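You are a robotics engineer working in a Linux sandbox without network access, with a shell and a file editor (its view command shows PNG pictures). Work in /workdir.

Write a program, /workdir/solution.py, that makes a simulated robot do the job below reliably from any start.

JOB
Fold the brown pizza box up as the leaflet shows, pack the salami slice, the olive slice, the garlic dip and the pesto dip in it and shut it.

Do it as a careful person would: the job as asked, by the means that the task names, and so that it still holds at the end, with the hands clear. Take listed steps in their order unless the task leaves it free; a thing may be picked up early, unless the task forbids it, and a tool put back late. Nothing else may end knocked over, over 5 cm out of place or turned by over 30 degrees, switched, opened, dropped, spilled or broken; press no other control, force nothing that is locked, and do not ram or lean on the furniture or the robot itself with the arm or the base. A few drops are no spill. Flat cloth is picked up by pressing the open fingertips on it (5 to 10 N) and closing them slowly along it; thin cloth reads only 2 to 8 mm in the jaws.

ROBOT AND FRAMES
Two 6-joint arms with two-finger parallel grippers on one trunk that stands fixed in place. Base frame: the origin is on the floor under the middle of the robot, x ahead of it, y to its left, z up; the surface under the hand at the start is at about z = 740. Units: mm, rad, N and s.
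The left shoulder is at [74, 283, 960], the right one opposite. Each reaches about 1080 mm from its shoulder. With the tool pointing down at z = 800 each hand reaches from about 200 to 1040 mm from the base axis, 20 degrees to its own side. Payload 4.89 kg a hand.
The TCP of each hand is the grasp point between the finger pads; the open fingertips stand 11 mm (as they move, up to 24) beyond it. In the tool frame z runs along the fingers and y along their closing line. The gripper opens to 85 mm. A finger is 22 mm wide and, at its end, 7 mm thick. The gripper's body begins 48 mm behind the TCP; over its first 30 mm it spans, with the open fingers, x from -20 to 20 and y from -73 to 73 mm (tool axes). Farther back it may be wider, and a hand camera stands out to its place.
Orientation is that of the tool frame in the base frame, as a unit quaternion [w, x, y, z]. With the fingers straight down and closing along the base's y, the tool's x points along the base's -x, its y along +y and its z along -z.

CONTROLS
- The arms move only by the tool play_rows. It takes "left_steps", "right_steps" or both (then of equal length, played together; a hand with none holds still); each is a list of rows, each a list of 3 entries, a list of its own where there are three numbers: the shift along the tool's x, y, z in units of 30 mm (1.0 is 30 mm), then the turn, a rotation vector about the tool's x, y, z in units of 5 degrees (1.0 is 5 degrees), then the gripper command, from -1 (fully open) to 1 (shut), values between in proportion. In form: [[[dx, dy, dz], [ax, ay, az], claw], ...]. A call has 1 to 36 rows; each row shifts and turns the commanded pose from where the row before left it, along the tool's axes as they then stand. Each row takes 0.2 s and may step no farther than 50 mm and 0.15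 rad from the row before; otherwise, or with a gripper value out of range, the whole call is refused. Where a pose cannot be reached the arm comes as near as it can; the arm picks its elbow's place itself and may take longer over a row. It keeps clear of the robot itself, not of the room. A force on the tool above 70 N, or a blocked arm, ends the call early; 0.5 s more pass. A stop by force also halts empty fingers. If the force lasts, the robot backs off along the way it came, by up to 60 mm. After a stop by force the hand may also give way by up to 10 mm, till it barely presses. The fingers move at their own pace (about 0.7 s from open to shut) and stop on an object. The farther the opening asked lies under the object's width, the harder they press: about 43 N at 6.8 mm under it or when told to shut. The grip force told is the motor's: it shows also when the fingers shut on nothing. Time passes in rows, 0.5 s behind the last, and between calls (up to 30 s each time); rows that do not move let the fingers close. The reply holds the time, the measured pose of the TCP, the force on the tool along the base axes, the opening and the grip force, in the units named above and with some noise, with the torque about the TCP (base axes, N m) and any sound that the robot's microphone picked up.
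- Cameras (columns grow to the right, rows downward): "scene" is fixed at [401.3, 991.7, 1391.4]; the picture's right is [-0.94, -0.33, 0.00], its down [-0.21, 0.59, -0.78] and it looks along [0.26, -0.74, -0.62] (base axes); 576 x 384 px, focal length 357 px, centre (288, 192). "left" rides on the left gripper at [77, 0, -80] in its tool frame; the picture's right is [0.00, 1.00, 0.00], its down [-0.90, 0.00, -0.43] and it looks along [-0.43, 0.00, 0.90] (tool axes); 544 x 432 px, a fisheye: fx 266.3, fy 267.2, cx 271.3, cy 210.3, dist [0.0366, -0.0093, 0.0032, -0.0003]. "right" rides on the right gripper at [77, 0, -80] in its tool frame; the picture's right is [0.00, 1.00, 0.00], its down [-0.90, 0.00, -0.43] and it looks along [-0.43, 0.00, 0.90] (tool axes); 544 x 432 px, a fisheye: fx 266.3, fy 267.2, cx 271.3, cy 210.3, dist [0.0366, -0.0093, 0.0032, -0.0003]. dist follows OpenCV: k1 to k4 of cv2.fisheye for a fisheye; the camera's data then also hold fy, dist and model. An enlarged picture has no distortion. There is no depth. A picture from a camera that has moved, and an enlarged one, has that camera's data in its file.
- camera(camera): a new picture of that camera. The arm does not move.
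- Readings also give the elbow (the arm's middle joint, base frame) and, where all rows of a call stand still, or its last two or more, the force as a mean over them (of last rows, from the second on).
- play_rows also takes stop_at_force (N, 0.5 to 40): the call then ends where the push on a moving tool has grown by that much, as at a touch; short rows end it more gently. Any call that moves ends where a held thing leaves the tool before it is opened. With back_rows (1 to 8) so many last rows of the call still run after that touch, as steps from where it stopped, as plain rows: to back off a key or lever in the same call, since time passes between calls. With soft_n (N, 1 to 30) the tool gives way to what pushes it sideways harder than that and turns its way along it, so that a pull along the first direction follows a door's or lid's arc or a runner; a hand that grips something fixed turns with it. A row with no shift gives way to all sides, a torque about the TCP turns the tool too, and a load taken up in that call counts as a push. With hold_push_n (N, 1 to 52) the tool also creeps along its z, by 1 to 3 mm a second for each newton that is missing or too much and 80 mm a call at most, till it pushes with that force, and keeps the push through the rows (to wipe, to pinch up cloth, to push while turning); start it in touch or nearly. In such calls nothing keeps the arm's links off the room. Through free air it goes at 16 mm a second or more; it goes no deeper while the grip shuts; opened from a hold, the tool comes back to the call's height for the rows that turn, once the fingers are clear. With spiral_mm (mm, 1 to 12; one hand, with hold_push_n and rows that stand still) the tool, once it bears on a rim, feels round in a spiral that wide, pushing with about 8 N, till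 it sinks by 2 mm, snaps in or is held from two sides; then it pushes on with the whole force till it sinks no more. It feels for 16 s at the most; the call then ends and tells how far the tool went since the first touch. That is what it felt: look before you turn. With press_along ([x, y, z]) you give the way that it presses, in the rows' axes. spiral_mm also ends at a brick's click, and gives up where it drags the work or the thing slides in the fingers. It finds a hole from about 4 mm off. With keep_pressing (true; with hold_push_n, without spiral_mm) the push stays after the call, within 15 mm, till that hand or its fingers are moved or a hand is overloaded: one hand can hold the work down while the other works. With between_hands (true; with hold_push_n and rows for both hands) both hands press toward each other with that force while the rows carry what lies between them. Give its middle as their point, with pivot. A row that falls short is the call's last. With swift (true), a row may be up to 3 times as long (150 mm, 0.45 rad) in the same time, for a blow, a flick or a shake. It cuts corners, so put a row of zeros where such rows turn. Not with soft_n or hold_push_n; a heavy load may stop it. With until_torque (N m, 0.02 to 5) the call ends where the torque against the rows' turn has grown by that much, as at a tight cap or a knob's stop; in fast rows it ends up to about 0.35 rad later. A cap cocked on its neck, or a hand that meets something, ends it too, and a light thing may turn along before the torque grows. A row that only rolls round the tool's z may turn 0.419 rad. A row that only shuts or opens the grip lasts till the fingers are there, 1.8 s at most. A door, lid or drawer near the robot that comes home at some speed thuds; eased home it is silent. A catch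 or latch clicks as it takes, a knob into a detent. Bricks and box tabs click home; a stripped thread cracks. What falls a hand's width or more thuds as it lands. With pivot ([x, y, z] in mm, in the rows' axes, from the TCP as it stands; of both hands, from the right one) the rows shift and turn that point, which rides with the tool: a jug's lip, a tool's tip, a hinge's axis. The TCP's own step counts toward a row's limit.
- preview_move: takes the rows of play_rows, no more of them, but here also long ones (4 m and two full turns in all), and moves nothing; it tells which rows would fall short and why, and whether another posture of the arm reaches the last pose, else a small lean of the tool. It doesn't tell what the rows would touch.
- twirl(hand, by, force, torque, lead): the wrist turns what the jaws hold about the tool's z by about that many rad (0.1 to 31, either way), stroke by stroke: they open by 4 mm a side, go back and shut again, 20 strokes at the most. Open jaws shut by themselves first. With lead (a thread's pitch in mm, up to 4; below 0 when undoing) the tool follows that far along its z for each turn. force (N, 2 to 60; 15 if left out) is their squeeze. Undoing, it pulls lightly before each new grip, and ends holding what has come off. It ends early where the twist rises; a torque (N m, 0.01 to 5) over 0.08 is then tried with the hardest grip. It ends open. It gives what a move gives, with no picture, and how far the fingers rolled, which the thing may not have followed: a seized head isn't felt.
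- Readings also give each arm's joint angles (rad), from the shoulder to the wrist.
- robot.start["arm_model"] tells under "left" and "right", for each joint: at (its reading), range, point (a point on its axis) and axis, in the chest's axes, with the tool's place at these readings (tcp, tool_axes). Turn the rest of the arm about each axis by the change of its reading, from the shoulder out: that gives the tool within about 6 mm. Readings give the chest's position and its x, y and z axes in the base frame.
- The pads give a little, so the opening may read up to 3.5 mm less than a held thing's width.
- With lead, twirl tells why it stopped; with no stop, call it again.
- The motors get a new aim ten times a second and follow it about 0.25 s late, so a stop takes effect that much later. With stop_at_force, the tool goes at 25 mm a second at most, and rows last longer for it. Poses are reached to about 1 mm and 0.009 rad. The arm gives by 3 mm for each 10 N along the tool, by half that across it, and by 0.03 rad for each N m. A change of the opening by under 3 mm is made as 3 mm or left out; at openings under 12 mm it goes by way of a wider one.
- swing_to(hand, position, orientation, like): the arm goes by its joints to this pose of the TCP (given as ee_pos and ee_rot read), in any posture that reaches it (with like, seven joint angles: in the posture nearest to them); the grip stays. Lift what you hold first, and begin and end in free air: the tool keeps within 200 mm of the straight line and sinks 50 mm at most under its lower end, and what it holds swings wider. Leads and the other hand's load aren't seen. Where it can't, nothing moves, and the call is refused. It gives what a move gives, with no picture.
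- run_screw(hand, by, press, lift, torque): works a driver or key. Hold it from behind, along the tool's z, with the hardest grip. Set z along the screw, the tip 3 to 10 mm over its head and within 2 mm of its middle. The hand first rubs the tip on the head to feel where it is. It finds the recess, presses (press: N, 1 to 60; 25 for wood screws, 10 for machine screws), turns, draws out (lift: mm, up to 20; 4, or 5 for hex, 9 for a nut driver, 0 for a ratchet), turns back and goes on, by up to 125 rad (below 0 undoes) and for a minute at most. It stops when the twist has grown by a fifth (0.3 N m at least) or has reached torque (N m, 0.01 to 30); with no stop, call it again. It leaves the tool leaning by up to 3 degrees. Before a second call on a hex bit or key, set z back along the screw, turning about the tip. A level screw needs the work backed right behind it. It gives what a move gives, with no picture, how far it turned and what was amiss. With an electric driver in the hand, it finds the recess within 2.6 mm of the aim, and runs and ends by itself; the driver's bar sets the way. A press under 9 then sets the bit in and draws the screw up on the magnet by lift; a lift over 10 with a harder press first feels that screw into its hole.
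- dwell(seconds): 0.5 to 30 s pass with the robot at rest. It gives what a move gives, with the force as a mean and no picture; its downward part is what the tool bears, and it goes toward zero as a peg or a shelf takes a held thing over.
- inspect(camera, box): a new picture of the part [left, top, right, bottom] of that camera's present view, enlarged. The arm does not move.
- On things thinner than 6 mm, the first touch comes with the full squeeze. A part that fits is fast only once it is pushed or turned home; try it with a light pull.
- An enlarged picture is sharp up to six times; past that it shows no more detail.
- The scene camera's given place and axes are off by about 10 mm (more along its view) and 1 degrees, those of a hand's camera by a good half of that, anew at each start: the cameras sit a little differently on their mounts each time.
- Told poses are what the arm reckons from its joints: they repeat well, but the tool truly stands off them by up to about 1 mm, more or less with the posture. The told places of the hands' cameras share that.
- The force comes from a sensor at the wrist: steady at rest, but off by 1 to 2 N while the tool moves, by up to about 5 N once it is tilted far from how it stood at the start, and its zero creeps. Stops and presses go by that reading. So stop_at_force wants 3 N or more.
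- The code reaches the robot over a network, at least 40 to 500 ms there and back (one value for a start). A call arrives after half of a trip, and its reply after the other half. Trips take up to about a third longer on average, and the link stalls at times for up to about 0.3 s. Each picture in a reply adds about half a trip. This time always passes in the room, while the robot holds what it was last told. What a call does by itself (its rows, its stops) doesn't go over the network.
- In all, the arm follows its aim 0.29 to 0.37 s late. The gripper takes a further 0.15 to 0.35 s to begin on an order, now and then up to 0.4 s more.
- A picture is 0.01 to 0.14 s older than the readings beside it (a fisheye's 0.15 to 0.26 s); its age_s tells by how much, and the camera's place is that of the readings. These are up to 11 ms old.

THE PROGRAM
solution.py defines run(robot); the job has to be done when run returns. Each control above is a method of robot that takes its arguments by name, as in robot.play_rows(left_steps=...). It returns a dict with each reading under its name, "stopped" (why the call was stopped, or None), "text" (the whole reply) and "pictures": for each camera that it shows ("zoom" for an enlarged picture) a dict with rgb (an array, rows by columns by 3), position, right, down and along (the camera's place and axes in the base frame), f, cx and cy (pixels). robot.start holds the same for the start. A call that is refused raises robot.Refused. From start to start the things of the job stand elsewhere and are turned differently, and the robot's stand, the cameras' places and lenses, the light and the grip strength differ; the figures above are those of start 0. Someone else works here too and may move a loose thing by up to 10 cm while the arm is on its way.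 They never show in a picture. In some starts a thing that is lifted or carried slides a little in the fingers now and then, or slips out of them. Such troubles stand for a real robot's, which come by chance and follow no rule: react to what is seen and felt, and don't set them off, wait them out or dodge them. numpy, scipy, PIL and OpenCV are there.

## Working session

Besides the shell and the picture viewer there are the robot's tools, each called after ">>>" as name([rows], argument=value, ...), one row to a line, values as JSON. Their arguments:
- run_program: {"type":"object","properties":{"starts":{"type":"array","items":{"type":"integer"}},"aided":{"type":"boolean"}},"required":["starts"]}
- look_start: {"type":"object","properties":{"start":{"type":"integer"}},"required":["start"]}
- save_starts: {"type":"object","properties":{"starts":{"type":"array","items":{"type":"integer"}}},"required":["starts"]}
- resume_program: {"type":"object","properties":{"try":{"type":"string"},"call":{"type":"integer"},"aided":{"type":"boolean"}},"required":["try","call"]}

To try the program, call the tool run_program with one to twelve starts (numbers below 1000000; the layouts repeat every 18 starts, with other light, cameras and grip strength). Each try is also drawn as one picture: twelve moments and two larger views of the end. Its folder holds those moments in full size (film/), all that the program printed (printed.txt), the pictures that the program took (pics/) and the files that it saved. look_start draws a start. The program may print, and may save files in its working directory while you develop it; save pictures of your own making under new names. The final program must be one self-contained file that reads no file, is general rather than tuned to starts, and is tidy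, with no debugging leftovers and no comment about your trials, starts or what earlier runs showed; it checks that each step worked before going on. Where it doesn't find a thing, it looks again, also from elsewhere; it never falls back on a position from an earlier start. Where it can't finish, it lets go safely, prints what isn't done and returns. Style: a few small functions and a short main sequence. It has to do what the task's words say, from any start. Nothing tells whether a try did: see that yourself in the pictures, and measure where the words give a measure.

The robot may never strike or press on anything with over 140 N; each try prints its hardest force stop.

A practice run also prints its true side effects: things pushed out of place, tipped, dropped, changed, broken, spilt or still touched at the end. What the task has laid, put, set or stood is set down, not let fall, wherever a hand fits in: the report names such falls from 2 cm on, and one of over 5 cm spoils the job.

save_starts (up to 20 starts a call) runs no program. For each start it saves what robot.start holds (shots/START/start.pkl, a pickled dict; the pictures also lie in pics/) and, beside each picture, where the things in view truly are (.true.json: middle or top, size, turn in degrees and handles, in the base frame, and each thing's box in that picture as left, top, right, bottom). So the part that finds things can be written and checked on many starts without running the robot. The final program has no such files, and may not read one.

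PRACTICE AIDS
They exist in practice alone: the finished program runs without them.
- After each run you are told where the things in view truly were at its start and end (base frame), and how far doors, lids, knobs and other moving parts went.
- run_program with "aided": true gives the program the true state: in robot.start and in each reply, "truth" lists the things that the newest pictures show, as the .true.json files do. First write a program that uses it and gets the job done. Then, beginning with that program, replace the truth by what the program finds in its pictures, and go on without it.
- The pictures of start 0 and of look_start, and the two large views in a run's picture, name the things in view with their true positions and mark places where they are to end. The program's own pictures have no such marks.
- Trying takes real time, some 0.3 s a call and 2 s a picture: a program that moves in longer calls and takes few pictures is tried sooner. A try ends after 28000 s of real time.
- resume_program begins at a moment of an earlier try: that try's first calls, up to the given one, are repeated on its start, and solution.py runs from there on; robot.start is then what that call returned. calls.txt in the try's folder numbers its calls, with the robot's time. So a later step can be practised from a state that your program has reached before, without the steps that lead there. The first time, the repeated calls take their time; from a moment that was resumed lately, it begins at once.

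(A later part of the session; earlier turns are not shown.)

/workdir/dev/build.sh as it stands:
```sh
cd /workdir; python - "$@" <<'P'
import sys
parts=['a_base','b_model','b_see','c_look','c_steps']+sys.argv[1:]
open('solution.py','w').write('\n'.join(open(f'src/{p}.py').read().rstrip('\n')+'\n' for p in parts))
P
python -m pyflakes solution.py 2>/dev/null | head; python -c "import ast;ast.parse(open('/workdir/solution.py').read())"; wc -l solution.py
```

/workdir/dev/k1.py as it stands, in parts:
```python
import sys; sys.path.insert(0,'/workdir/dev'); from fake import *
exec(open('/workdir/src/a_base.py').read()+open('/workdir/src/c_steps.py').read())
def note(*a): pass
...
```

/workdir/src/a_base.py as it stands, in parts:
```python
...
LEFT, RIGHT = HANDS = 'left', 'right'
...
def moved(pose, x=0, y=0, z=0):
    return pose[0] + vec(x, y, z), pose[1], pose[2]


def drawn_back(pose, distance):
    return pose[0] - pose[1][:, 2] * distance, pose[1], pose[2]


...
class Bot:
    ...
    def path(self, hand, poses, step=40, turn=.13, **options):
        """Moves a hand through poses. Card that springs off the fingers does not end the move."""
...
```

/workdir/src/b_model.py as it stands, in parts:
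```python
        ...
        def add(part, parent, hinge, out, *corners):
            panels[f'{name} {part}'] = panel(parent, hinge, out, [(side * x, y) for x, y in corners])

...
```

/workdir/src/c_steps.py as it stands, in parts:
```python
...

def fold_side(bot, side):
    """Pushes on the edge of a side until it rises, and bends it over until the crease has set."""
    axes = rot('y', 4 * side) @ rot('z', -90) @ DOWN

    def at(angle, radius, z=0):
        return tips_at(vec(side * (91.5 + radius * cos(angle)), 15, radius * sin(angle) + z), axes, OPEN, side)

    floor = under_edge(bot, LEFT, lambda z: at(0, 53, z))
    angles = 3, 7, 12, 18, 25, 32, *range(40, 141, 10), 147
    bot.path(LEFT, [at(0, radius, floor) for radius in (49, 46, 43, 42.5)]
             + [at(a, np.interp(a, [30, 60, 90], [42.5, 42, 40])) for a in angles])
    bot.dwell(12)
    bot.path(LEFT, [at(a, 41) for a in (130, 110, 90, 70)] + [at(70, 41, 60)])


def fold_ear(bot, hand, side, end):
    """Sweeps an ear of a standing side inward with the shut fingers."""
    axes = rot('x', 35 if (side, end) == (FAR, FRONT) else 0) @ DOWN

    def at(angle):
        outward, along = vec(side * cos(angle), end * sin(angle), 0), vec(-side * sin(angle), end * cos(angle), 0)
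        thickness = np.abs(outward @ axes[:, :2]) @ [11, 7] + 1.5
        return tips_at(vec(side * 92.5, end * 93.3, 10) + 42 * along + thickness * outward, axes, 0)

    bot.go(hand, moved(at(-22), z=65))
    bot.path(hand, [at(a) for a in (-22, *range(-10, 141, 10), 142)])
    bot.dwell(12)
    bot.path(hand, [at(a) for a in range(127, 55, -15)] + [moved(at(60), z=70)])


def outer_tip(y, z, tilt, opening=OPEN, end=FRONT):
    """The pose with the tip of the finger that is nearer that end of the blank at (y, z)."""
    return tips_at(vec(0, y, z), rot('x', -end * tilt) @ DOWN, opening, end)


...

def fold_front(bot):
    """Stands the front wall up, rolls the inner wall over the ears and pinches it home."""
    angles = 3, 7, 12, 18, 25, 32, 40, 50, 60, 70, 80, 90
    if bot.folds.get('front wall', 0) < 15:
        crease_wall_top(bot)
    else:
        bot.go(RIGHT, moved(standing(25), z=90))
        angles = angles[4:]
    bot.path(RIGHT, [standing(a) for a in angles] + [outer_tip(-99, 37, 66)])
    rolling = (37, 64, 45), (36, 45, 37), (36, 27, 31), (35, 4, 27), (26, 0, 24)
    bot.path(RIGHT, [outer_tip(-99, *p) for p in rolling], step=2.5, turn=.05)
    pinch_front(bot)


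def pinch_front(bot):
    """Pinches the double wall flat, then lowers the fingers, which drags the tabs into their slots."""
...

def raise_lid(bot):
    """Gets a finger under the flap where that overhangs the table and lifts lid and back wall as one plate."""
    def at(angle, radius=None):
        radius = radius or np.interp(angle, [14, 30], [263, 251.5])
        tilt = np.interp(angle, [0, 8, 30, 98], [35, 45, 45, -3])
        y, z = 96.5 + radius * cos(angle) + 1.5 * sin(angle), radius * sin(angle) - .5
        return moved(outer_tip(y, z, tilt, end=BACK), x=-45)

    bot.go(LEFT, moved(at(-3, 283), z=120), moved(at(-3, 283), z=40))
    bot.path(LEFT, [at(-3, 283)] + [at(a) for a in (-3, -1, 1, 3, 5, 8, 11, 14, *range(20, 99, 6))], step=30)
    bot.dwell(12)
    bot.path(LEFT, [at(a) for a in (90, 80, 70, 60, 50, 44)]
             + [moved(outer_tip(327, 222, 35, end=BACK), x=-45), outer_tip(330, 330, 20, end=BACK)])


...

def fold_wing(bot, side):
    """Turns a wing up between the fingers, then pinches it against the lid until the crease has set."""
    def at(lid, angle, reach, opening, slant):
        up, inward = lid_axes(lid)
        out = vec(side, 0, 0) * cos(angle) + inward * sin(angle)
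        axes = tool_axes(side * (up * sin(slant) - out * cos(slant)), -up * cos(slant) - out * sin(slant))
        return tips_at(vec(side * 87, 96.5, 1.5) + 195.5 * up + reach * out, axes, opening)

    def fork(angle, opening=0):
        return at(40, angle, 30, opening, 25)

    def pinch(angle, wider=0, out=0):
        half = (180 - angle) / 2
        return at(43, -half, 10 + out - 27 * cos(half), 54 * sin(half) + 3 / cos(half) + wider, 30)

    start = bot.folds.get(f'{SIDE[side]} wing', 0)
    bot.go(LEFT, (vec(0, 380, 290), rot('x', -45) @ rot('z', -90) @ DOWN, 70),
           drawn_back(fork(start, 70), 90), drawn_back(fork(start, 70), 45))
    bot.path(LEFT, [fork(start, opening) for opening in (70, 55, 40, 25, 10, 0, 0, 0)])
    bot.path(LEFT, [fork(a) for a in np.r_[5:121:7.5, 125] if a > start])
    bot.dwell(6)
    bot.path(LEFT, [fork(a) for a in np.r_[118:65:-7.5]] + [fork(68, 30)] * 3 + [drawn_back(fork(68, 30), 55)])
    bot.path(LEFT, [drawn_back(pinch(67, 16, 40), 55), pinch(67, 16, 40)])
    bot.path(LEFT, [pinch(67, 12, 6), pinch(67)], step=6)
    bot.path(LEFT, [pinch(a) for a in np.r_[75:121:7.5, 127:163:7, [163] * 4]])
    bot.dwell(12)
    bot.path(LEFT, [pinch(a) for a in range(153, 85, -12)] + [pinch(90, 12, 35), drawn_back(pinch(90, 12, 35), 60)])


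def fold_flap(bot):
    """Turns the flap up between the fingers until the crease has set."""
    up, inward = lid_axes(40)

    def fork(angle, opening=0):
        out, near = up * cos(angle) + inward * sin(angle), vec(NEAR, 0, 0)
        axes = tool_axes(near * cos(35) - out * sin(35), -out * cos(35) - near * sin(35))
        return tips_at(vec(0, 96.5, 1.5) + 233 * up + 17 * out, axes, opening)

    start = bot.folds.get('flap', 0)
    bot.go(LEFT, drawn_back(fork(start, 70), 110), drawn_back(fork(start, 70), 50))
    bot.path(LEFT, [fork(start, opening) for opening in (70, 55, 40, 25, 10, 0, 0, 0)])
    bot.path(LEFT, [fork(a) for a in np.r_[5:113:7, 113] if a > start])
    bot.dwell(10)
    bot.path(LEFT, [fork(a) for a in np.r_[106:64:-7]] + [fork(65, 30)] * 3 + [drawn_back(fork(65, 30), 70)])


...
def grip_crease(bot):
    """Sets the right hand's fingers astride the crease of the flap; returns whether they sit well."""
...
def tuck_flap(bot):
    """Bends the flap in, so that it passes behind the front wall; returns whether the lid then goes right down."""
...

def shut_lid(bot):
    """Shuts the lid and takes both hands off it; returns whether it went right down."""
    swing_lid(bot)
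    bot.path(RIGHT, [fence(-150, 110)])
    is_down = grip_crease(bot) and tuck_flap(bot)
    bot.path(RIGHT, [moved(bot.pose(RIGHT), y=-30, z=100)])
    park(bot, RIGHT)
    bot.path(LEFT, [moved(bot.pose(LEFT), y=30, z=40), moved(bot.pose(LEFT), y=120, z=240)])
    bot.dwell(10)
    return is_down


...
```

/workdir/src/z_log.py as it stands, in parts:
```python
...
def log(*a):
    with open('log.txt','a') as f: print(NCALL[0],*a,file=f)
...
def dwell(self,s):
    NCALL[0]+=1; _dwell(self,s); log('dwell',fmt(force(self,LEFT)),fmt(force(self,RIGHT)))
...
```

```bash
cd /workdir; cat > dev/sabotage.py <<'P'
"""writes src/z_bad.py: the first attempt of the named folds is cut short"""
import re,sys
S=open('/workdir/src/c_steps.py').read()
def fn(name): return re.search(r'^def %s\(.*?(?=^def |^# ---|^[A-Z_]+ =)'%name,S,re.S|re.M)[0]
BAD={
 'fold_side':[("*range(40, 141, 10), 147","*range(40, 81, 10)"),("(130, 110, 90, 70)] + [at(70, 41, 60)]","(60, 40, 30)] + [at(30, 41, 60)]"),("dwell(12)","dwell(1)")],
 'fold_ear':[("*range(-10, 141, 10), 142","*range(-10, 81, 10)"),("range(127, 55, -15)] + [moved(at(60), z=70)]","range(70, 20, -15)] + [moved(at(25), z=70)]"),("dwell(12)","dwell(1)")],
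 'fold_front':[("    pinch_front(bot)","    bot.path(RIGHT, [outer_tip(-99, 36, 0, 60)] * 3 + [outer_tip(-99, 90, 0, 60)])")],
 'raise_lid':[("*range(20, 99, 6)","*range(20, 40, 6)"),("(90, 80, 70, 60, 50, 44)]","(30, 22, 16)]"),("moved(outer_tip(327, 222, 35, end=BACK), x=-45)","moved(outer_tip(400, 90, 35, end=BACK), x=-45), moved(outer_tip(400, 222, 35, end=BACK), x=-45)"),("dwell(12)","dwell(1)")],
 'fold_wing':[("    bot.path(LEFT, [drawn_back(pinch(67, 16, 40), 55)","    return\n    bot.path(LEFT, [drawn_back(pinch(67, 16, 40), 55)")],
 'fold_flap':[("np.r_[5:113:7, 113]","np.r_[5:70:7]"),("np.r_[106:64:-7]] + [fork(65, 30)] * 3 + [drawn_back(fork(65, 30), 70)]","np.r_[60:34:-7]] + [fork(36, 30)] * 3 + [drawn_back(fork(36, 30), 70)]"),("dwell(10)","dwell(1)")],
 'shut_lid':[("grip_crease(bot) and tuck_flap(bot)","False")]}
out='DONE=set()\n'
for name in sys.argv[1:] or BAD:
    t=fn(name)
    for a,b in BAD[name]: assert a in t,(name,a); t=t.replace(a,b)
    out+=t.replace('def '+name,'def bad_'+name)+f'''good_{name}={name}
def {name}(bot,*a):
    first=('{name}',a) not in DONE; DONE.add(('{name}',a)); log('ATTEMPT','{name}',a,'bad' if first else 'good')
    return (bad_{name} if first else good_{name})(bot,*a)
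'''
open('/workdir/src/z_bad.py','w').write(out)
P
python dev/sabotage.py fold_side fold_ear fold_wing fold_flap shut_lid; bash dev/build.sh z_log z_bad
```

```text
1283 solution.py
```

>>> run_program(starts=[37,39], aided=true)

```text
start 37: the program ran to its end; ended at 492 s after 193 calls; force stops 0; side effects: none; picture: runs/062_start37/film.png
truly, at the start (base frame, mm): brown pizza box middle [809.0, 128.0, 741.0], turned 2.0 degrees; salami slice middle [739.0, -165.0, 760.0], turned -96.0 degrees; brown pizza box inside top [809.0, 129.0, 743.0], turned 2.0 degrees; olive slice middle [821.0, -174.0, 760.0], turned -96.0 degrees; garlic dip middle [907.0, -148.0, 763.0], turned -96.0 degrees; pesto dip middle [939.0, -222.0, 763.0], turned -96.0 degrees; brown pizza box left side middle [693.0, 124.0, 741.0], turned to 0.0 degrees (shut 90.0, open 0.0); brown pizza box left back ear middle [689.0, 245.0, 741.0], turned to 0.0 degrees (shut 90.0, open 0.0); brown pizza box left front ear middle [697.0, 1.0, 741.0], turned to -0.0 degrees (shut 90.0, open 0.0); brown pizza box left lid wing middle [695.0, 366.0, 741.0], turned to 0.0 degrees (shut 90.0, open 0.0); soap valve middle [748.0, -405.0, 752.0], turned -90.0 degrees; bristle head middle [678.0, -475.0, 759.0], turned -90.0 degrees; brown pizza box back wall middle [805.0, 249.0, 741.0], turned to -0.0 degrees (shut 90.0, open 0.0); serving board middle [839.0, -176.0, 745.0], turned -96.0 degrees; brown pizza box front wall middle [813.0, 6.0, 741.0], turned to -0.0 degrees (shut 90.0, open 0.0); brown pizza box lid middle [802.0, 366.0, 741.0], turned to 0.0 degrees (shut 90.0, open 0.0)
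truly, at the end (base frame, mm): brown pizza box middle [761.0, 136.0, 742.0], turned 20.0 degrees; salami slice middle [739.0, -165.0, 760.0], turned -96.0 degrees; brown pizza box inside top [760.0, 137.0, 743.0], turned 20.0 degrees; olive slice middle [821.0, -174.0, 760.0], turned -96.0 degrees; brown pizza box wall top middle [793.0, 48.0, 792.0], turned to 87.7 degrees (shut 90.0, open 0.0); brown pizza box inner wall middle [791.0, 51.0, 767.0], turned to 91.5 degrees (shut 90.0, open 0.0); brown pizza box front wall middle [794.0, 45.0, 767.0], turned to 89.4 degrees (shut 90.0, open 0.0); brown pizza box left side middle [675.0, 104.0, 767.0], turned to 90.5 degrees (shut 90.0, open 0.0); brown pizza box right side middle [846.0, 167.0, 767.0], turned to 90.4 degrees (shut 90.0, open 0.0); brown pizza box left back ear middle [655.0, 217.0, 766.0], turned to 45.2 degrees (shut 90.0, open 0.0); brown pizza box right back ear middle [789.0, 267.0, 766.0], turned to 44.8 degrees (shut 90.0, open 0.0); brown pizza box back wall middle [719.0, 250.0, 742.0], turned to -0.1 degrees (shut 90.0, open 0.0); leaflet middle [1064.0, 152.0, 885.0], turned -89.0 degrees; serving board middle [839.0, -176.0, 745.0], turned -96.0 degrees; brown pizza box lid middle [680.0, 355.0, 769.0], turned to 17.8 degrees (shut 90.0, open 0.0); brown pizza box left lid wing middle [579.0, 322.0, 770.0], turned to 0.1 degrees (shut 90.0, open 0.0)
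truly, parts that move: brown pizza box left side turns from 90 (shut) to 0 (open) degrees: 0 at the start, 0 to 140.2 on the way, 90.5 at the end; brown pizza box left back ear turns from 90 (shut) to 0 (open) degrees: 0 at the start, -11.6 to 86.4 on the way, 45.2 at the end; brown pizza box left front ear turns from 90 (shut) to 0 (open) degrees: -0 at the start, -11.6 to 90.1 on the way, 89.6 at the end; brown pizza box left lid wing turns from 90 (shut) to 0 (open) degrees: 0 at the start, 0 to 0.2 on the way, 0.1 at the end; brown pizza box back wall turns from 90 (shut) to 0 (open) degrees: -0 at the start, -0.1 to 0.5 on the way, -0.1 at the end; brown pizza box front wall turns from 90 (shut) to 0 (open) degrees: -0 at the start, -0.1 to 90.6 on the way, 89.4 at the end; brown pizza box lid turns from 90 (shut) to 0 (open) degrees: 0 at the start, -0.4 to 17.8 on the way, 17.8 at the end; brown pizza box right back ear turns from 90 (shut) to 0 (open) degrees: 0 at the start, -8.1 to 85.7 on the way, 44.8 at the end
Stopped, as the back wall will not stay folded. Not done: folding the lid, packing the food, shutting the box

start 39: the program ran to its end; ended at 485 s after 193 calls; force stops 0; side effects: none; picture: runs/062_start39/film.png
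truly, at the start (base frame, mm): brown pizza box middle [716.0, 199.0, 741.0], turned 0.0 degrees; salami slice middle [623.0, -218.0, 760.0], turned -64.0 degrees; brown pizza box inside top [716.0, 200.0, 743.0], turned 0.0 degrees; olive slice middle [696.0, -182.0, 760.0], turned -64.0 degrees; garlic dip middle [755.0, -113.0, 763.0], turned -64.0 degrees; pesto dip middle [822.0, -158.0, 763.0], turned -64.0 degrees; soap valve middle [648.0, -355.0, 752.0], turned -90.0 degrees; pump spring middle [678.0, -425.0, 753.0], turned -90.0 degrees; bristle head middle [578.0, -425.0, 759.0], turned -90.0 degrees; brown pizza box left side middle [599.0, 198.0, 741.0], turned to 0.0 degrees (shut 90.0, open 0.0); pump piston middle [748.0, -380.0, 754.0], turned -90.0 degrees; brown pizza box left front ear middle [600.0, 76.0, 741.0], turned to -0.0 degrees (shut 90.0, open 0.0); brown pizza box left back ear middle [599.0, 320.0, 741.0], turned to 0.0 degrees (shut 90.0, open 0.0); brush stand middle [658.0, -540.0, 751.0], turned -90.0 degrees; serving board middle [712.0, -174.0, 745.0], turned -64.0 degrees; brown pizza box front wall middle [716.0, 77.0, 741.0], turned to -0.0 degrees (shut 90.0, open 0.0)
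truly, at the end (base frame, mm): brown pizza box middle [660.0, 156.0, 742.0], turned 17.0 degrees; salami slice middle [623.0, -218.0, 760.0], turned -64.0 degrees; brown pizza box inside top [659.0, 158.0, 743.0], turned 17.0 degrees; olive slice middle [696.0, -182.0, 760.0], turned -64.0 degrees; brown pizza box wall top middle [687.0, 67.0, 792.0], turned to 87.8 degrees (shut 90.0, open 0.0); brown pizza box inner wall middle [685.0, 70.0, 767.0], turned to 91.4 degrees (shut 90.0, open 0.0); brown pizza box front wall middle [687.0, 64.0, 767.0], turned to 89.4 degrees (shut 90.0, open 0.0); brown pizza box left side middle [572.0, 130.0, 767.0], turned to 90.3 degrees (shut 90.0, open 0.0); brown pizza box right side middle [748.0, 182.0, 767.0], turned to 90.2 degrees (shut 90.0, open 0.0); brown pizza box left back ear middle [560.0, 244.0, 766.0], turned to 46.0 degrees (shut 90.0, open 0.0); brown pizza box right back ear middle [696.0, 285.0, 766.0], turned to 44.7 degrees (shut 90.0, open 0.0); brown pizza box back wall middle [625.0, 273.0, 742.0], turned to -0.1 degrees (shut 90.0, open 0.0); leaflet middle [971.0, 132.0, 885.0], turned -89.0 degrees; serving board middle [712.0, -174.0, 745.0], turned -64.0 degrees; brown pizza box lid middle [593.0, 381.0, 770.0], turned to 17.9 degrees (shut 90.0, open 0.0); brown pizza box left lid wing middle [490.0, 353.0, 771.0], turned to 0.1 degrees (shut 90.0, open 0.0)
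truly, parts that move: brown pizza box left side turns from 90 (shut) to 0 (open) degrees: 0 at the start, 0 to 140.7 on the way, 90.3 at the end; brown pizza box left front ear turns from 90 (shut) to 0 (open) degrees: -0 at the start, -12.7 to 90.1 on the way, 89.6 at the end; brown pizza box left back ear turns from 90 (shut) to 0 (open) degrees: 0 at the start, -12.7 to 88 on the way, 46 at the end; brown pizza box front wall turns from 90 (shut) to 0 (open) degrees: -0 at the start, -0.1 to 90.6 on the way, 89.4 at the end; brown pizza box back wall turns from 90 (shut) to 0 (open) degrees: -0 at the start, -0.1 to 0.5 on the way, -0.1 at the end; brown pizza box right back ear turns from 90 (shut) to 0 (open) degrees: 0 at the start, -7.5 to 86.1 on the way, 44.7 at the end; brown pizza box right side turns from 90 (shut) to 0 (open) degrees: 0 at the start, 0 to 138.2 on the way, 90.2 at the end; brown pizza box lid turns from 90 (shut) to 0 (open) degrees: 0 at the start, -0.5 to 17.9 on the way, 17.9 at the end
Stopped, as the back wall will not stay folded. Not done: folding the lid, packing the food, shutting the box
```

```bash
cd /workdir; for s in 37 39; do cat runs/059_start$s/printed.txt; grep -E " (ATTEMPT|FIT|T) |stopped" runs/059_start$s/log.txt | grep -v "held thing" | awk '$2=="T"{t=$0; sub(/.*\) /,"",t); next} $2=="FIT"{sub(/ \[.*/,""); sub(/err \([^)]*\)/,""); print $0, "|", t; next} {print}' | sed -E 's/FW=(89|90) //; s/(IW=9[123]|WT=8[678]|LFE=90|RFE=90) ?//g' | cut -c1-140 | grep -v "FIT - " | awk '$2=="ATTEMPT"{a=$NF; next}{print a,$0; a="    "}'; done
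```

```text
cat: runs/059_start37/printed.txt: No such file or directory
grep: runs/059_start37/log.txt: No such file or directory
cat: runs/059_start39/printed.txt: No such file or directory
grep: runs/059_start39/log.txt: No such file or directory
```

```bash
cd /workdir && bash dev/build.sh && wc -l solution.py && cp solution.py old/solution_ctx7_start.py && ls runs | tail -5
```

```text
1110 solution.py
1110 solution.py
056_start31
057_start31
058_start46
062_start37
062_start39
```

```bash
cd /workdir && cat src/a_base.py src/b_model.py
```

```text
"""Folds the pizza box as its leaflet shows, packs the slices and the dips into it and shuts it.

Lengths are in mm and angles in degrees. Most poses are given in the box's frame: its origin is on
the table under the middle of the base, X points away from the robot, Y toward the lid and Z up.
A pose is (TCP, tool axes, opening of the jaws).
"""
import re
from collections import namedtuple
from contextlib import suppress

import cv2
import numpy as np
from scipy.optimize import least_squares
from scipy.spatial.transform import Rotation

LEFT, RIGHT = HANDS = 'left', 'right'
NEAR, FAR = FRONT, BACK = -1, 1
TABLE_Z, FLOOR_Z, BOARD_Z = 740., 743., 750.            # the table, the floor of the box and the serving board
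RIGHT_ARM = 60, -420                                    # the middle of the right wrist's round of reach
OPEN = 85.
DOWN = np.diag([-1., 1., -1.])


class Unfinished(Exception):
    """A step has not worked and cannot be put right."""


# ---------------------------------------------------------------- geometry

def vec(*values):
    return np.array(values, float)


def sin(angle):
    return np.sin(np.radians(angle))


def cos(angle):
    return np.cos(np.radians(angle))


def rot(axis, angle):
    return Rotation.from_euler(axis, angle, degrees=True).as_matrix()


def tool_axes(x, z):
    return np.column_stack([x, np.cross(z, x), z])


def tip_length(opening):
    """How far the fingertips stand beyond the TCP."""
    return np.sqrt(57 ** 2 - (opening / 2 - 5.2) ** 2) - 32.3


def tips_at(point, axes, opening, finger=0):
    """The pose that puts the middle between the fingertips, or one finger's inner edge, at a point."""
    return point - axes @ vec(0, finger * opening / 2, tip_length(opening)), axes, opening


def moved(pose, x=0, y=0, z=0):
    return pose[0] + vec(x, y, z), pose[1], pose[2]


def drawn_back(pose, distance):
    return pose[0] - pose[1][:, 2] * distance, pose[1], pose[2]


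def jaws(pose, opening):
    return pose[0], pose[1], opening


# ---------------------------------------------------------------- the arms

class Bot:
    """The robot, with the poses that its hands were last sent to and what is known of the box."""

    def __init__(self, robot):
        self.robot, self.last = robot, robot.start
        self.edge = None                                # x of the table's near edge
        self.place = np.zeros(3)                        # x, y and yaw of the box
        self.folds = {}                                 # angles of the panels that are not flat
        self.mount = {hand: np.zeros(6) for hand in HANDS}
        self.aim = {hand: self.reading(hand) for hand in HANDS}
        self.gap = {hand: min(OPEN, self.opening(hand)) for hand in HANDS}

    def opening(self, hand):
        return self.last[hand + '_opening']

    def reading(self, hand):
        w, x, y, z = self.last[hand + '_ee_rot']
        return vec(*self.last[hand + '_ee_pos']), Rotation.from_quat([x, y, z, w]).as_matrix()

    def frame(self):
        return vec(*self.place[:2], TABLE_Z), rot('z', self.place[2])

    def to_base(self, pose):
        origin, axes = self.frame()
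        return origin + axes @ pose[0], axes @ pose[1], pose[2]

    def to_box(self, pose):
        origin, axes = self.frame()
        return axes.T @ (pose[0] - origin), axes.T @ pose[1], pose[2]

    def pose(self, hand):
        return self.to_box((*self.aim[hand], self.gap[hand]))

    def lag(self, hand):
        """How far a hand stands off the place that it was sent to."""
        return self.reading(hand)[0] - self.aim[hand][0]

    def rows(self, hand, poses, step, turn):
        """Cuts a path into rows; each comes with the pose, in the base frame, at which it ends."""
        (p0, r0), w0, rows = self.aim[hand], self.gap[hand], []
        for p1, r1, w1 in map(self.to_base, poses):
            twist = Rotation.from_matrix(r0.T @ r1).as_rotvec()
            n = int(np.ceil(max(1, np.linalg.norm(p1 - p0) / step, np.linalg.norm(twist) / turn)))
            axes = [r0 @ Rotation.from_rotvec(twist * i / n).as_matrix() for i in range(n + 1)]
            for i in range(1, n + 1):
                gap = float(np.clip(w0 + (w1 - w0) * i / n, 0, OPEN))
                row = [(axes[i - 1].T @ (p1 - p0) / n / 30).tolist(),
                       (np.degrees(twist) / n / 5).tolist(), 1 - 2 * gap / OPEN]
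                rows.append((row, (p0 + (p1 - p0) * i / n, axes[i], gap)))
            p0, r0, w0 = p1, r1, w1
        return rows

    def play(self, rows, **options):
        """Plays one call of rows for each hand in rows; returns how many were left out by a stop."""
        self.last = self.robot.play_rows(
            **{hand + '_steps': [row for row, _ in rows[hand]] for hand in rows}, **options)
        text, left_out = self.last['text'], 0
        stop = re.search(r'stopped in row (\d+)', text)
        for hand, steps in rows.items():
            left_out = max(0, len(steps) - int(stop[1]) + 1) if stop else 0
            p, axes, self.gap[hand] = steps[-max(1, left_out)][1]
            self.aim[hand] = self.reading(hand) if 'out of reach' in text else (p, axes)
        if self.last['stopped']:
            self.aim = {hand: self.reading(hand) for hand in HANDS}
            if 'passed its limit' in text or 'blocked' in text:
                raise Unfinished('an arm ran into something')
        return left_out

    def path(self, hand, poses, step=40, turn=.13, **options):
        """Moves a hand through poses. Card that springs off the fingers does not end the move."""
        rows = self.rows(hand, poses, step, turn)
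        for first in range(0, len(rows), 36):
            call = rows[first:first + 36]
            left_out = self.play({hand: call}, **options)
            if 'held thing left' in self.last['text']:
                rest = rows[first + len(call) - max(1, left_out):]
                return self.path(hand, [self.to_box(pose) for _, pose in rest], 48, .148, **options)
            if self.last['stopped']:
                return

    def go(self, hand, *poses):
        """Moves a hand through free air and goes on from where it has truly arrived."""
        self.path(hand, poses)
        (p, axes), (aim_p, aim_axes) = self.reading(hand), self.aim[hand]
        if np.linalg.norm(p - aim_p) > 12:
            raise Unfinished(f'the {hand} hand does not reach far enough')
        askew = Rotation.from_matrix(aim_axes.T @ axes).magnitude() > .01
        self.aim[hand] = p, axes if askew else aim_axes

    def touch(self, hand, depth, force):
        """Lowers a hand until it touches; returns whether it did."""
        self.path(hand, [moved(self.pose(hand), z=-depth)], stop_at_force=force)
        return bool(self.last['stopped'])

    def stay(self, hand, rows, opening=None, **options):
        pose = self.pose(hand)
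        self.path(hand, [pose if opening is None else jaws(pose, opening)] * rows, **options)

    def dwell(self, seconds):
        self.last = self.robot.dwell(seconds=seconds)

    def rise(self, hand, height):
        """Takes a hand straight up, off whatever it presses on."""
        self.path(hand, [moved(self.pose(hand), z=40)])
        self.aim[hand] = self.reading(hand)[0], self.aim[hand][1]
        pose = self.pose(hand)
        self.go(hand, moved(pose, z=max(0, height - pose[0][2])))

    def picture(self, hand, *poses):
        """Takes a hand through poses, lets it come to rest and returns what its camera sees."""
        self.go(hand, *poses, *[poses[-1] if poses else self.pose(hand)] * 2)
        return {**self.robot.camera(camera=hand)['pictures'][hand], 'mount': self.mount[hand]}

# ---------------------------------------------------------------- the box

SIDE = {NEAR: 'near', FAR: 'far'}
END = {FRONT: 'front', BACK: 'back'}
Panel = namedtuple('Panel', 'parent hinge out outline')


def panel(parent, hinge, out, corners):
    """A panel of the flat blank: a point of its crease, the way out from that, and its outline on both faces."""
    ring = vec(*corners, corners[0])
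    outline = np.vstack([np.linspace(a, b, int(np.linalg.norm(b - a) / 4) + 1, endpoint=False)
                         for a, b in zip(ring, ring[1:])])
    return Panel(parent, vec(*hinge, 1.5), vec(*out, 0), np.stack([np.insert(outline, 2, z, 1) for z in (0, 3)]))


def mirrored(*corners):
    return [*corners, *((-x, y) for x, y in corners[::-1])]


def box_panels():
    panels = {
        'base': panel(None, (0, 0), (0, 1), mirrored((91.5, -96.5), (91.5, 96.5))),
        'front wall': panel('base', (0, -96.5), (0, -1), mirrored((91, -96.5), (91, -146.5))),
        'wall top': panel('front wall', (0, -146.5), (0, -1), mirrored((88.5, -146.5), (88.5, -153.5))),
        'inner wall': panel('wall top', (0, -153.5), (0, -1), mirrored((88.5, -153.5), (86, -201.5))),
        'back wall': panel('base', (0, 96.5), (0, 1), mirrored((91, 96.5), (91, 146.5))),
        'lid': panel('back wall', (0, 146.5), (0, 1), mirrored((88, 146.5), (88, 329.5))),
        'flap': panel('lid', (0, 329.5), (0, 1), mirrored((82, 329.5), (71, 370)))}
    for side, name in SIDE.items():
        def add(part, parent, hinge, out, *corners):
            panels[f'{name} {part}'] = panel(parent, hinge, out, [(side * x, y) for x, y in corners])

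        add('tab', 'inner wall', (0, -201.5), (0, -1), (33.5, -201.5), (66.5, -201.5), (66.5, -204.5), (33.5, -204.5))
        add('side', 'base', (side * 91.5, 0), (side, 0), (91.5, -93.2), (141.2, -93.2), (141.2, 93.2), (91.5, 93.2))
        for end, tip in (FRONT, 154), (BACK, 151):
            corners = (94.3, 93.2), (139.3, 93.2), (139.3, tip - 19.5), (129, tip), (94.3, tip)
            add(f'{END[end]} ear', f'{name} side', (0, end * 93.2), (0, end), *((x, end * y) for x, y in corners))
        add('wing', 'lid', (side * 87, 0), (side, 0),
            (87, 152.5), (98, 157), (108.5, 165.5), (119.5, 181), (128.8, 198), (128.8, 305.8), (87, 322.3))
    return panels


PANELS = box_panels()
TRAY = {'near side': 90, 'far side': 90, 'near front ear': 90, 'far front ear': 90,
        'front wall': 89.5, 'wall top': 88, 'inner wall': 91.5}             # locked once the tabs are in
SHUT = {'back wall': 87.5, 'lid': 92.3, 'flap': 87}


def panel_frames(place, folds):
    """For each panel the turn and the shift that take a point of the flat blank into the base frame."""
    frames = {None: (rot('z', place[2]), vec(*place[:2], TABLE_Z))}
    for name, part in PANELS.items():
        turn = Rotation.from_rotvec(np.cross(part.out, [0, 0, folds.get(name, 0)]), degrees=True).as_matrix()
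        axes, origin = frames[part.parent]
        frames[name] = axes @ turn, origin + axes @ (part.hinge - turn @ part.hinge)
    return frames


def placed(frame, points):
    return points @ frame[0].T + frame[1]


# ---------------------------------------------------------------- seeing the box

Fit = namedtuple('Fit', 'score good place folds mount')


def best_of(*matches):
    return max(matches, key=lambda match: match.score)


def project(picture, points):
    """The pixels of points in a hand's picture, whose mount is the camera's shift and turn from its told place."""
    told = np.column_stack([picture[axis] for axis in ('right', 'down', 'along')])
    turn = Rotation.from_rotvec(picture['mount'][3:], degrees=True).as_matrix()
    x, y, z = np.moveaxis(((points - picture['position']) @ told - picture['mount'][:3]) @ turn, -1, 0)
    radius = np.hypot(x, y) + 1e-9
    angle = np.arctan2(radius, z)
    scale = angle * np.polyval([*picture['dist'][::-1], 1], np.minimum(angle, 1.6) ** 2) / radius
    return np.stack([picture['cx'] + picture['f'] * x * scale, picture['cy'] + picture['fy'] * y * scale], -1)


def sample(image, pixels):
    pixels = pixels.astype(np.float32)
    return cv2.remap(np.float32(image), pixels[..., 0], pixels[..., 1], cv2.INTER_LINEAR)


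def plan_view(picture, middle, half, step, image=None):
    """A picture drawn onto the level square around a point, rows along x; also each pixel's place."""
    ticks = np.arange(-half, half + .01, step)
    points = middle + np.stack(np.meshgrid(ticks, ticks, [0], indexing='ij'), -1)[:, :, 0]
    return sample(picture['rgb'] if image is None else image, project(picture, points)), points


def box_mask(picture, place, folds, zoom=1):
    """The part of a picture that the box should cover."""
    mask, frames = np.zeros(np.multiply(picture['rgb'].shape[:2], zoom), np.uint8), panel_frames(place, folds)
    for name, part in PANELS.items():
        rings = np.int32(((project(picture, placed(frames[name], part.outline)) + .5) * zoom - .5) * 16)
        for polygon in (*rings, *np.stack([*rings, *np.roll(rings, 1, 1)[::-1]], 1)):
            cv2.fillPoly(mask, [polygon], 1, shift=4)
    return mask


def silhouette(picture, place, folds):
    """The points on the box's outline in a picture: their panels, flat places, pixels and outward normals."""
    frames, found = panel_frames(place, folds), []
    for name, part in PANELS.items():
        pixels = project(picture, placed(frames[name], part.outline))
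        along = np.roll(pixels, 1, 1) - np.roll(pixels, -1, 1)
        normals = along[..., ::-1] * [1, -1] / (np.linalg.norm(along, axis=-1, keepdims=True) + 1e-9)
        found += [(np.full(pixels.shape[:2], name), part.outline, pixels, sign * normals) for sign in (1, -1)]
    names, points, pixels, normals = (np.concatenate(column, 1) for column in zip(*found))
    mask = box_mask(picture, place, folds, 3)
    covered = [sample(mask, (pixels + normals * out) * 3 + 1) > .5 for out in (-2, .8, 3, 6)]
    keep = covered[0] & ~np.any(covered[1:], 0)
    return names[keep], points[keep], pixels[keep], normals[keep]


def card_edges(picture, pixels, normals, reach):
    """How far along each normal the warm colour of the card ends, and whether it does so clearly."""
    steps = np.arange(-reach - 3, reach + 3.1, .5)
    rgb = 8 + sample(cv2.GaussianBlur(np.float32(picture['rgb']), (0, 0), .7),
                     pixels[:, None] + normals[:, None] * steps[:, None])
    warmth, tint, light = rgb[..., 0] - rgb[..., 2], rgb[..., 0] / rgb[..., 2], rgb.sum(-1)
    fall = warmth[:, 3:-7] - warmth[:, 7:-3]
    card_ends = (tint[:, :-10] > 1.15) & (fall > 4 + .007 * light[:, :-10])
    if reach > 3:                                       # a wide search must not take shade or a gripper for the edge
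        card_ends &= (tint[:, :-10] > 1.05 * tint[:, 10:]) & (light[:, 10:] > .2 * light[:, :-10])
    peaks = (card_ends[:, 1:-1] & (fall[:, 1:-1] >= np.maximum(fall[:, :-2], fall[:, 2:]))) * fall[:, 1:-1]
    peak = peaks.argmax(1)
    a, b, c = (fall[np.arange(len(fall)), peak + k] for k in range(3))
    return steps[peak + 6] + .25 * (a - c) / np.minimum(a - 2 * b + c, -1e-6), peaks.any(1)


def outline_pairs(picture, place, folds, reach):
    """Pairs points of the box's outline with edges in the picture; also tells how many it tried."""
    names, points, pixels, normals = silhouette(picture, place, folds)
    if len(names) == 0:
        return (names, points, pixels, normals), 0
    offset, clear = card_edges(picture, pixels, normals, reach)
    return (names[clear], points[clear], (pixels + normals * offset[:, None])[clear], normals[clear]), len(names)


def fit_box(pictures, place, folds, calibrate=False):
    """Fits the box's place, its folds that are not locked and maybe the camera's mount to its outline."""
    loose = [name for name in folds if folds[name] != TRAY.get(name) and 'ear' not in name.split()]
    first = np.r_[place, [folds[name] for name in loose], pictures[0]['mount'] if calibrate else []]
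    spread = np.r_[20, 20, 8, [4] * len(loose), [5, 5, 5, .5, .5, .5] if calibrate else []]

    def unpack(values):
        mounted = [{**picture, 'mount': values[-6:]} for picture in pictures] if calibrate else pictures
        return mounted, values[:3], {**folds, **dict(zip(loose, values[3:]))}

    def misses(values, pairs, scale):
        mounted, *state = unpack(values)
        frames, result = panel_frames(*state), [(values - first) / spread]
        for picture, (names, points, edges, normals) in zip(mounted, pairs):
            world = np.zeros_like(points)
            for name in np.unique(names):
                world[names == name] = placed(frames[name], points[names == name])
            miss = ((project(picture, world) - edges) * normals).sum(1)
            result.append(miss / (1 + (miss / scale) ** 2) ** .45)
        return np.concatenate(result)

    values = first
    for reach in 14, 7, 4, 2, 2:
        mounted, *state = unpack(values)
        pairs, tried = zip(*(outline_pairs(picture, *state, reach) for picture in mounted))
        values = least_squares(misses, values, args=(pairs, reach / 4), x_scale=spread, max_nfev=8).x
    mounted, *state = unpack(values)
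    hits = (np.abs(misses(values, pairs, np.inf)[len(values):]) < 1.5).sum()
    return Fit(2 * hits - sum(tried), hits > max(120, .5 * sum(tried)), *state, mounted[0]['mount'])


def seek_box(picture, place, folds):
    """The place at which the box, as it would look at a given place, best covers what has the colour of card."""
    middle = vec(*place[:2], TABLE_Z)
    rgb, points = plan_view(picture, middle, 850, 5)
    card = np.float32(np.clip(rgb @ vec(2, -1, -1) / (rgb.sum(-1) + 20) - .12, -.13, .13) * (rgb.max(-1) > 35))
    shape, best = plan_view(picture, middle, 450, 5, box_mask(picture, place, folds))[0], (-np.inf,)
    for turn in range(-48, 49, 3):
        inside = cv2.warpAffine(shape, cv2.getRotationMatrix2D((90, 90), turn, 1), shape.shape)
        rim = cv2.dilate(inside, np.ones((11, 11))) - inside
        scores = cv2.matchTemplate(card, inside / (inside.sum() + 1) - rim / (rim.sum() + 1), cv2.TM_CCORR)
        i, j = np.unravel_index(scores.argmax(), scores.shape)
        best = max(best, (scores[i, j], *points[i + 90, j + 90, :2], place[2] + turn))
    return vec(*best[1:])


def locate(picture, place, folds, wanted):
    """The best fit among the box with the wanted folds, with lesser ones, and shoved to another place."""
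    def folded(share):
        return {**folds, **{name: angle - (1 - share) * (angle - folds.get(name, 0)) for name, angle in wanted.items()}}

    others = [fit_box([picture], place, folded(share)) for share in (.6, .3, 0) if wanted]
    rival = best_of(*others, fit_box([picture], seek_box(picture, place, folded(1)), folded(1)))
    fit = best_of(*(fit_box([picture], start, folded(1)) for start in (place, rival.place)))
    return rival if rival.score > fit.score + 20 else fit


def free_table(picture, place):
    """The x of the green table's near edge, and the y up to which things stand beyond the flat blank's front."""
    rgb, points = plan_view(picture, vec(*place[:2], TABLE_Z), 460, 2)
    blank = plan_view(picture, vec(*place[:2], TABLE_Z), 460, 2, box_mask(picture, place, {}))[0] > .5
    red, green, _ = np.moveaxis(cv2.GaussianBlur(rgb, (0, 0), 1.2) + 8, -1, 0)
    bare = (red / green < .83 * np.median((red / green)[blank])) & (green > 30)
    x, y = points[:, 0, 0], points[0, :, 1]
    edge = x[np.argmax(cv2.medianBlur(np.uint8(bare), 5).sum(1) > 40)]
    taken = ~bare & (cv2.dilate(np.uint8(blank), np.ones((9, 9))) == 0)
    taken = cv2.morphologyEx(np.uint8(taken[(x > edge + 12) & (x < edge + 230)]), cv2.MORPH_OPEN, np.ones((5, 5)))
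    return edge, y[taken.any(0) & (y < place[1] - 170)].max(initial=y[0])
```

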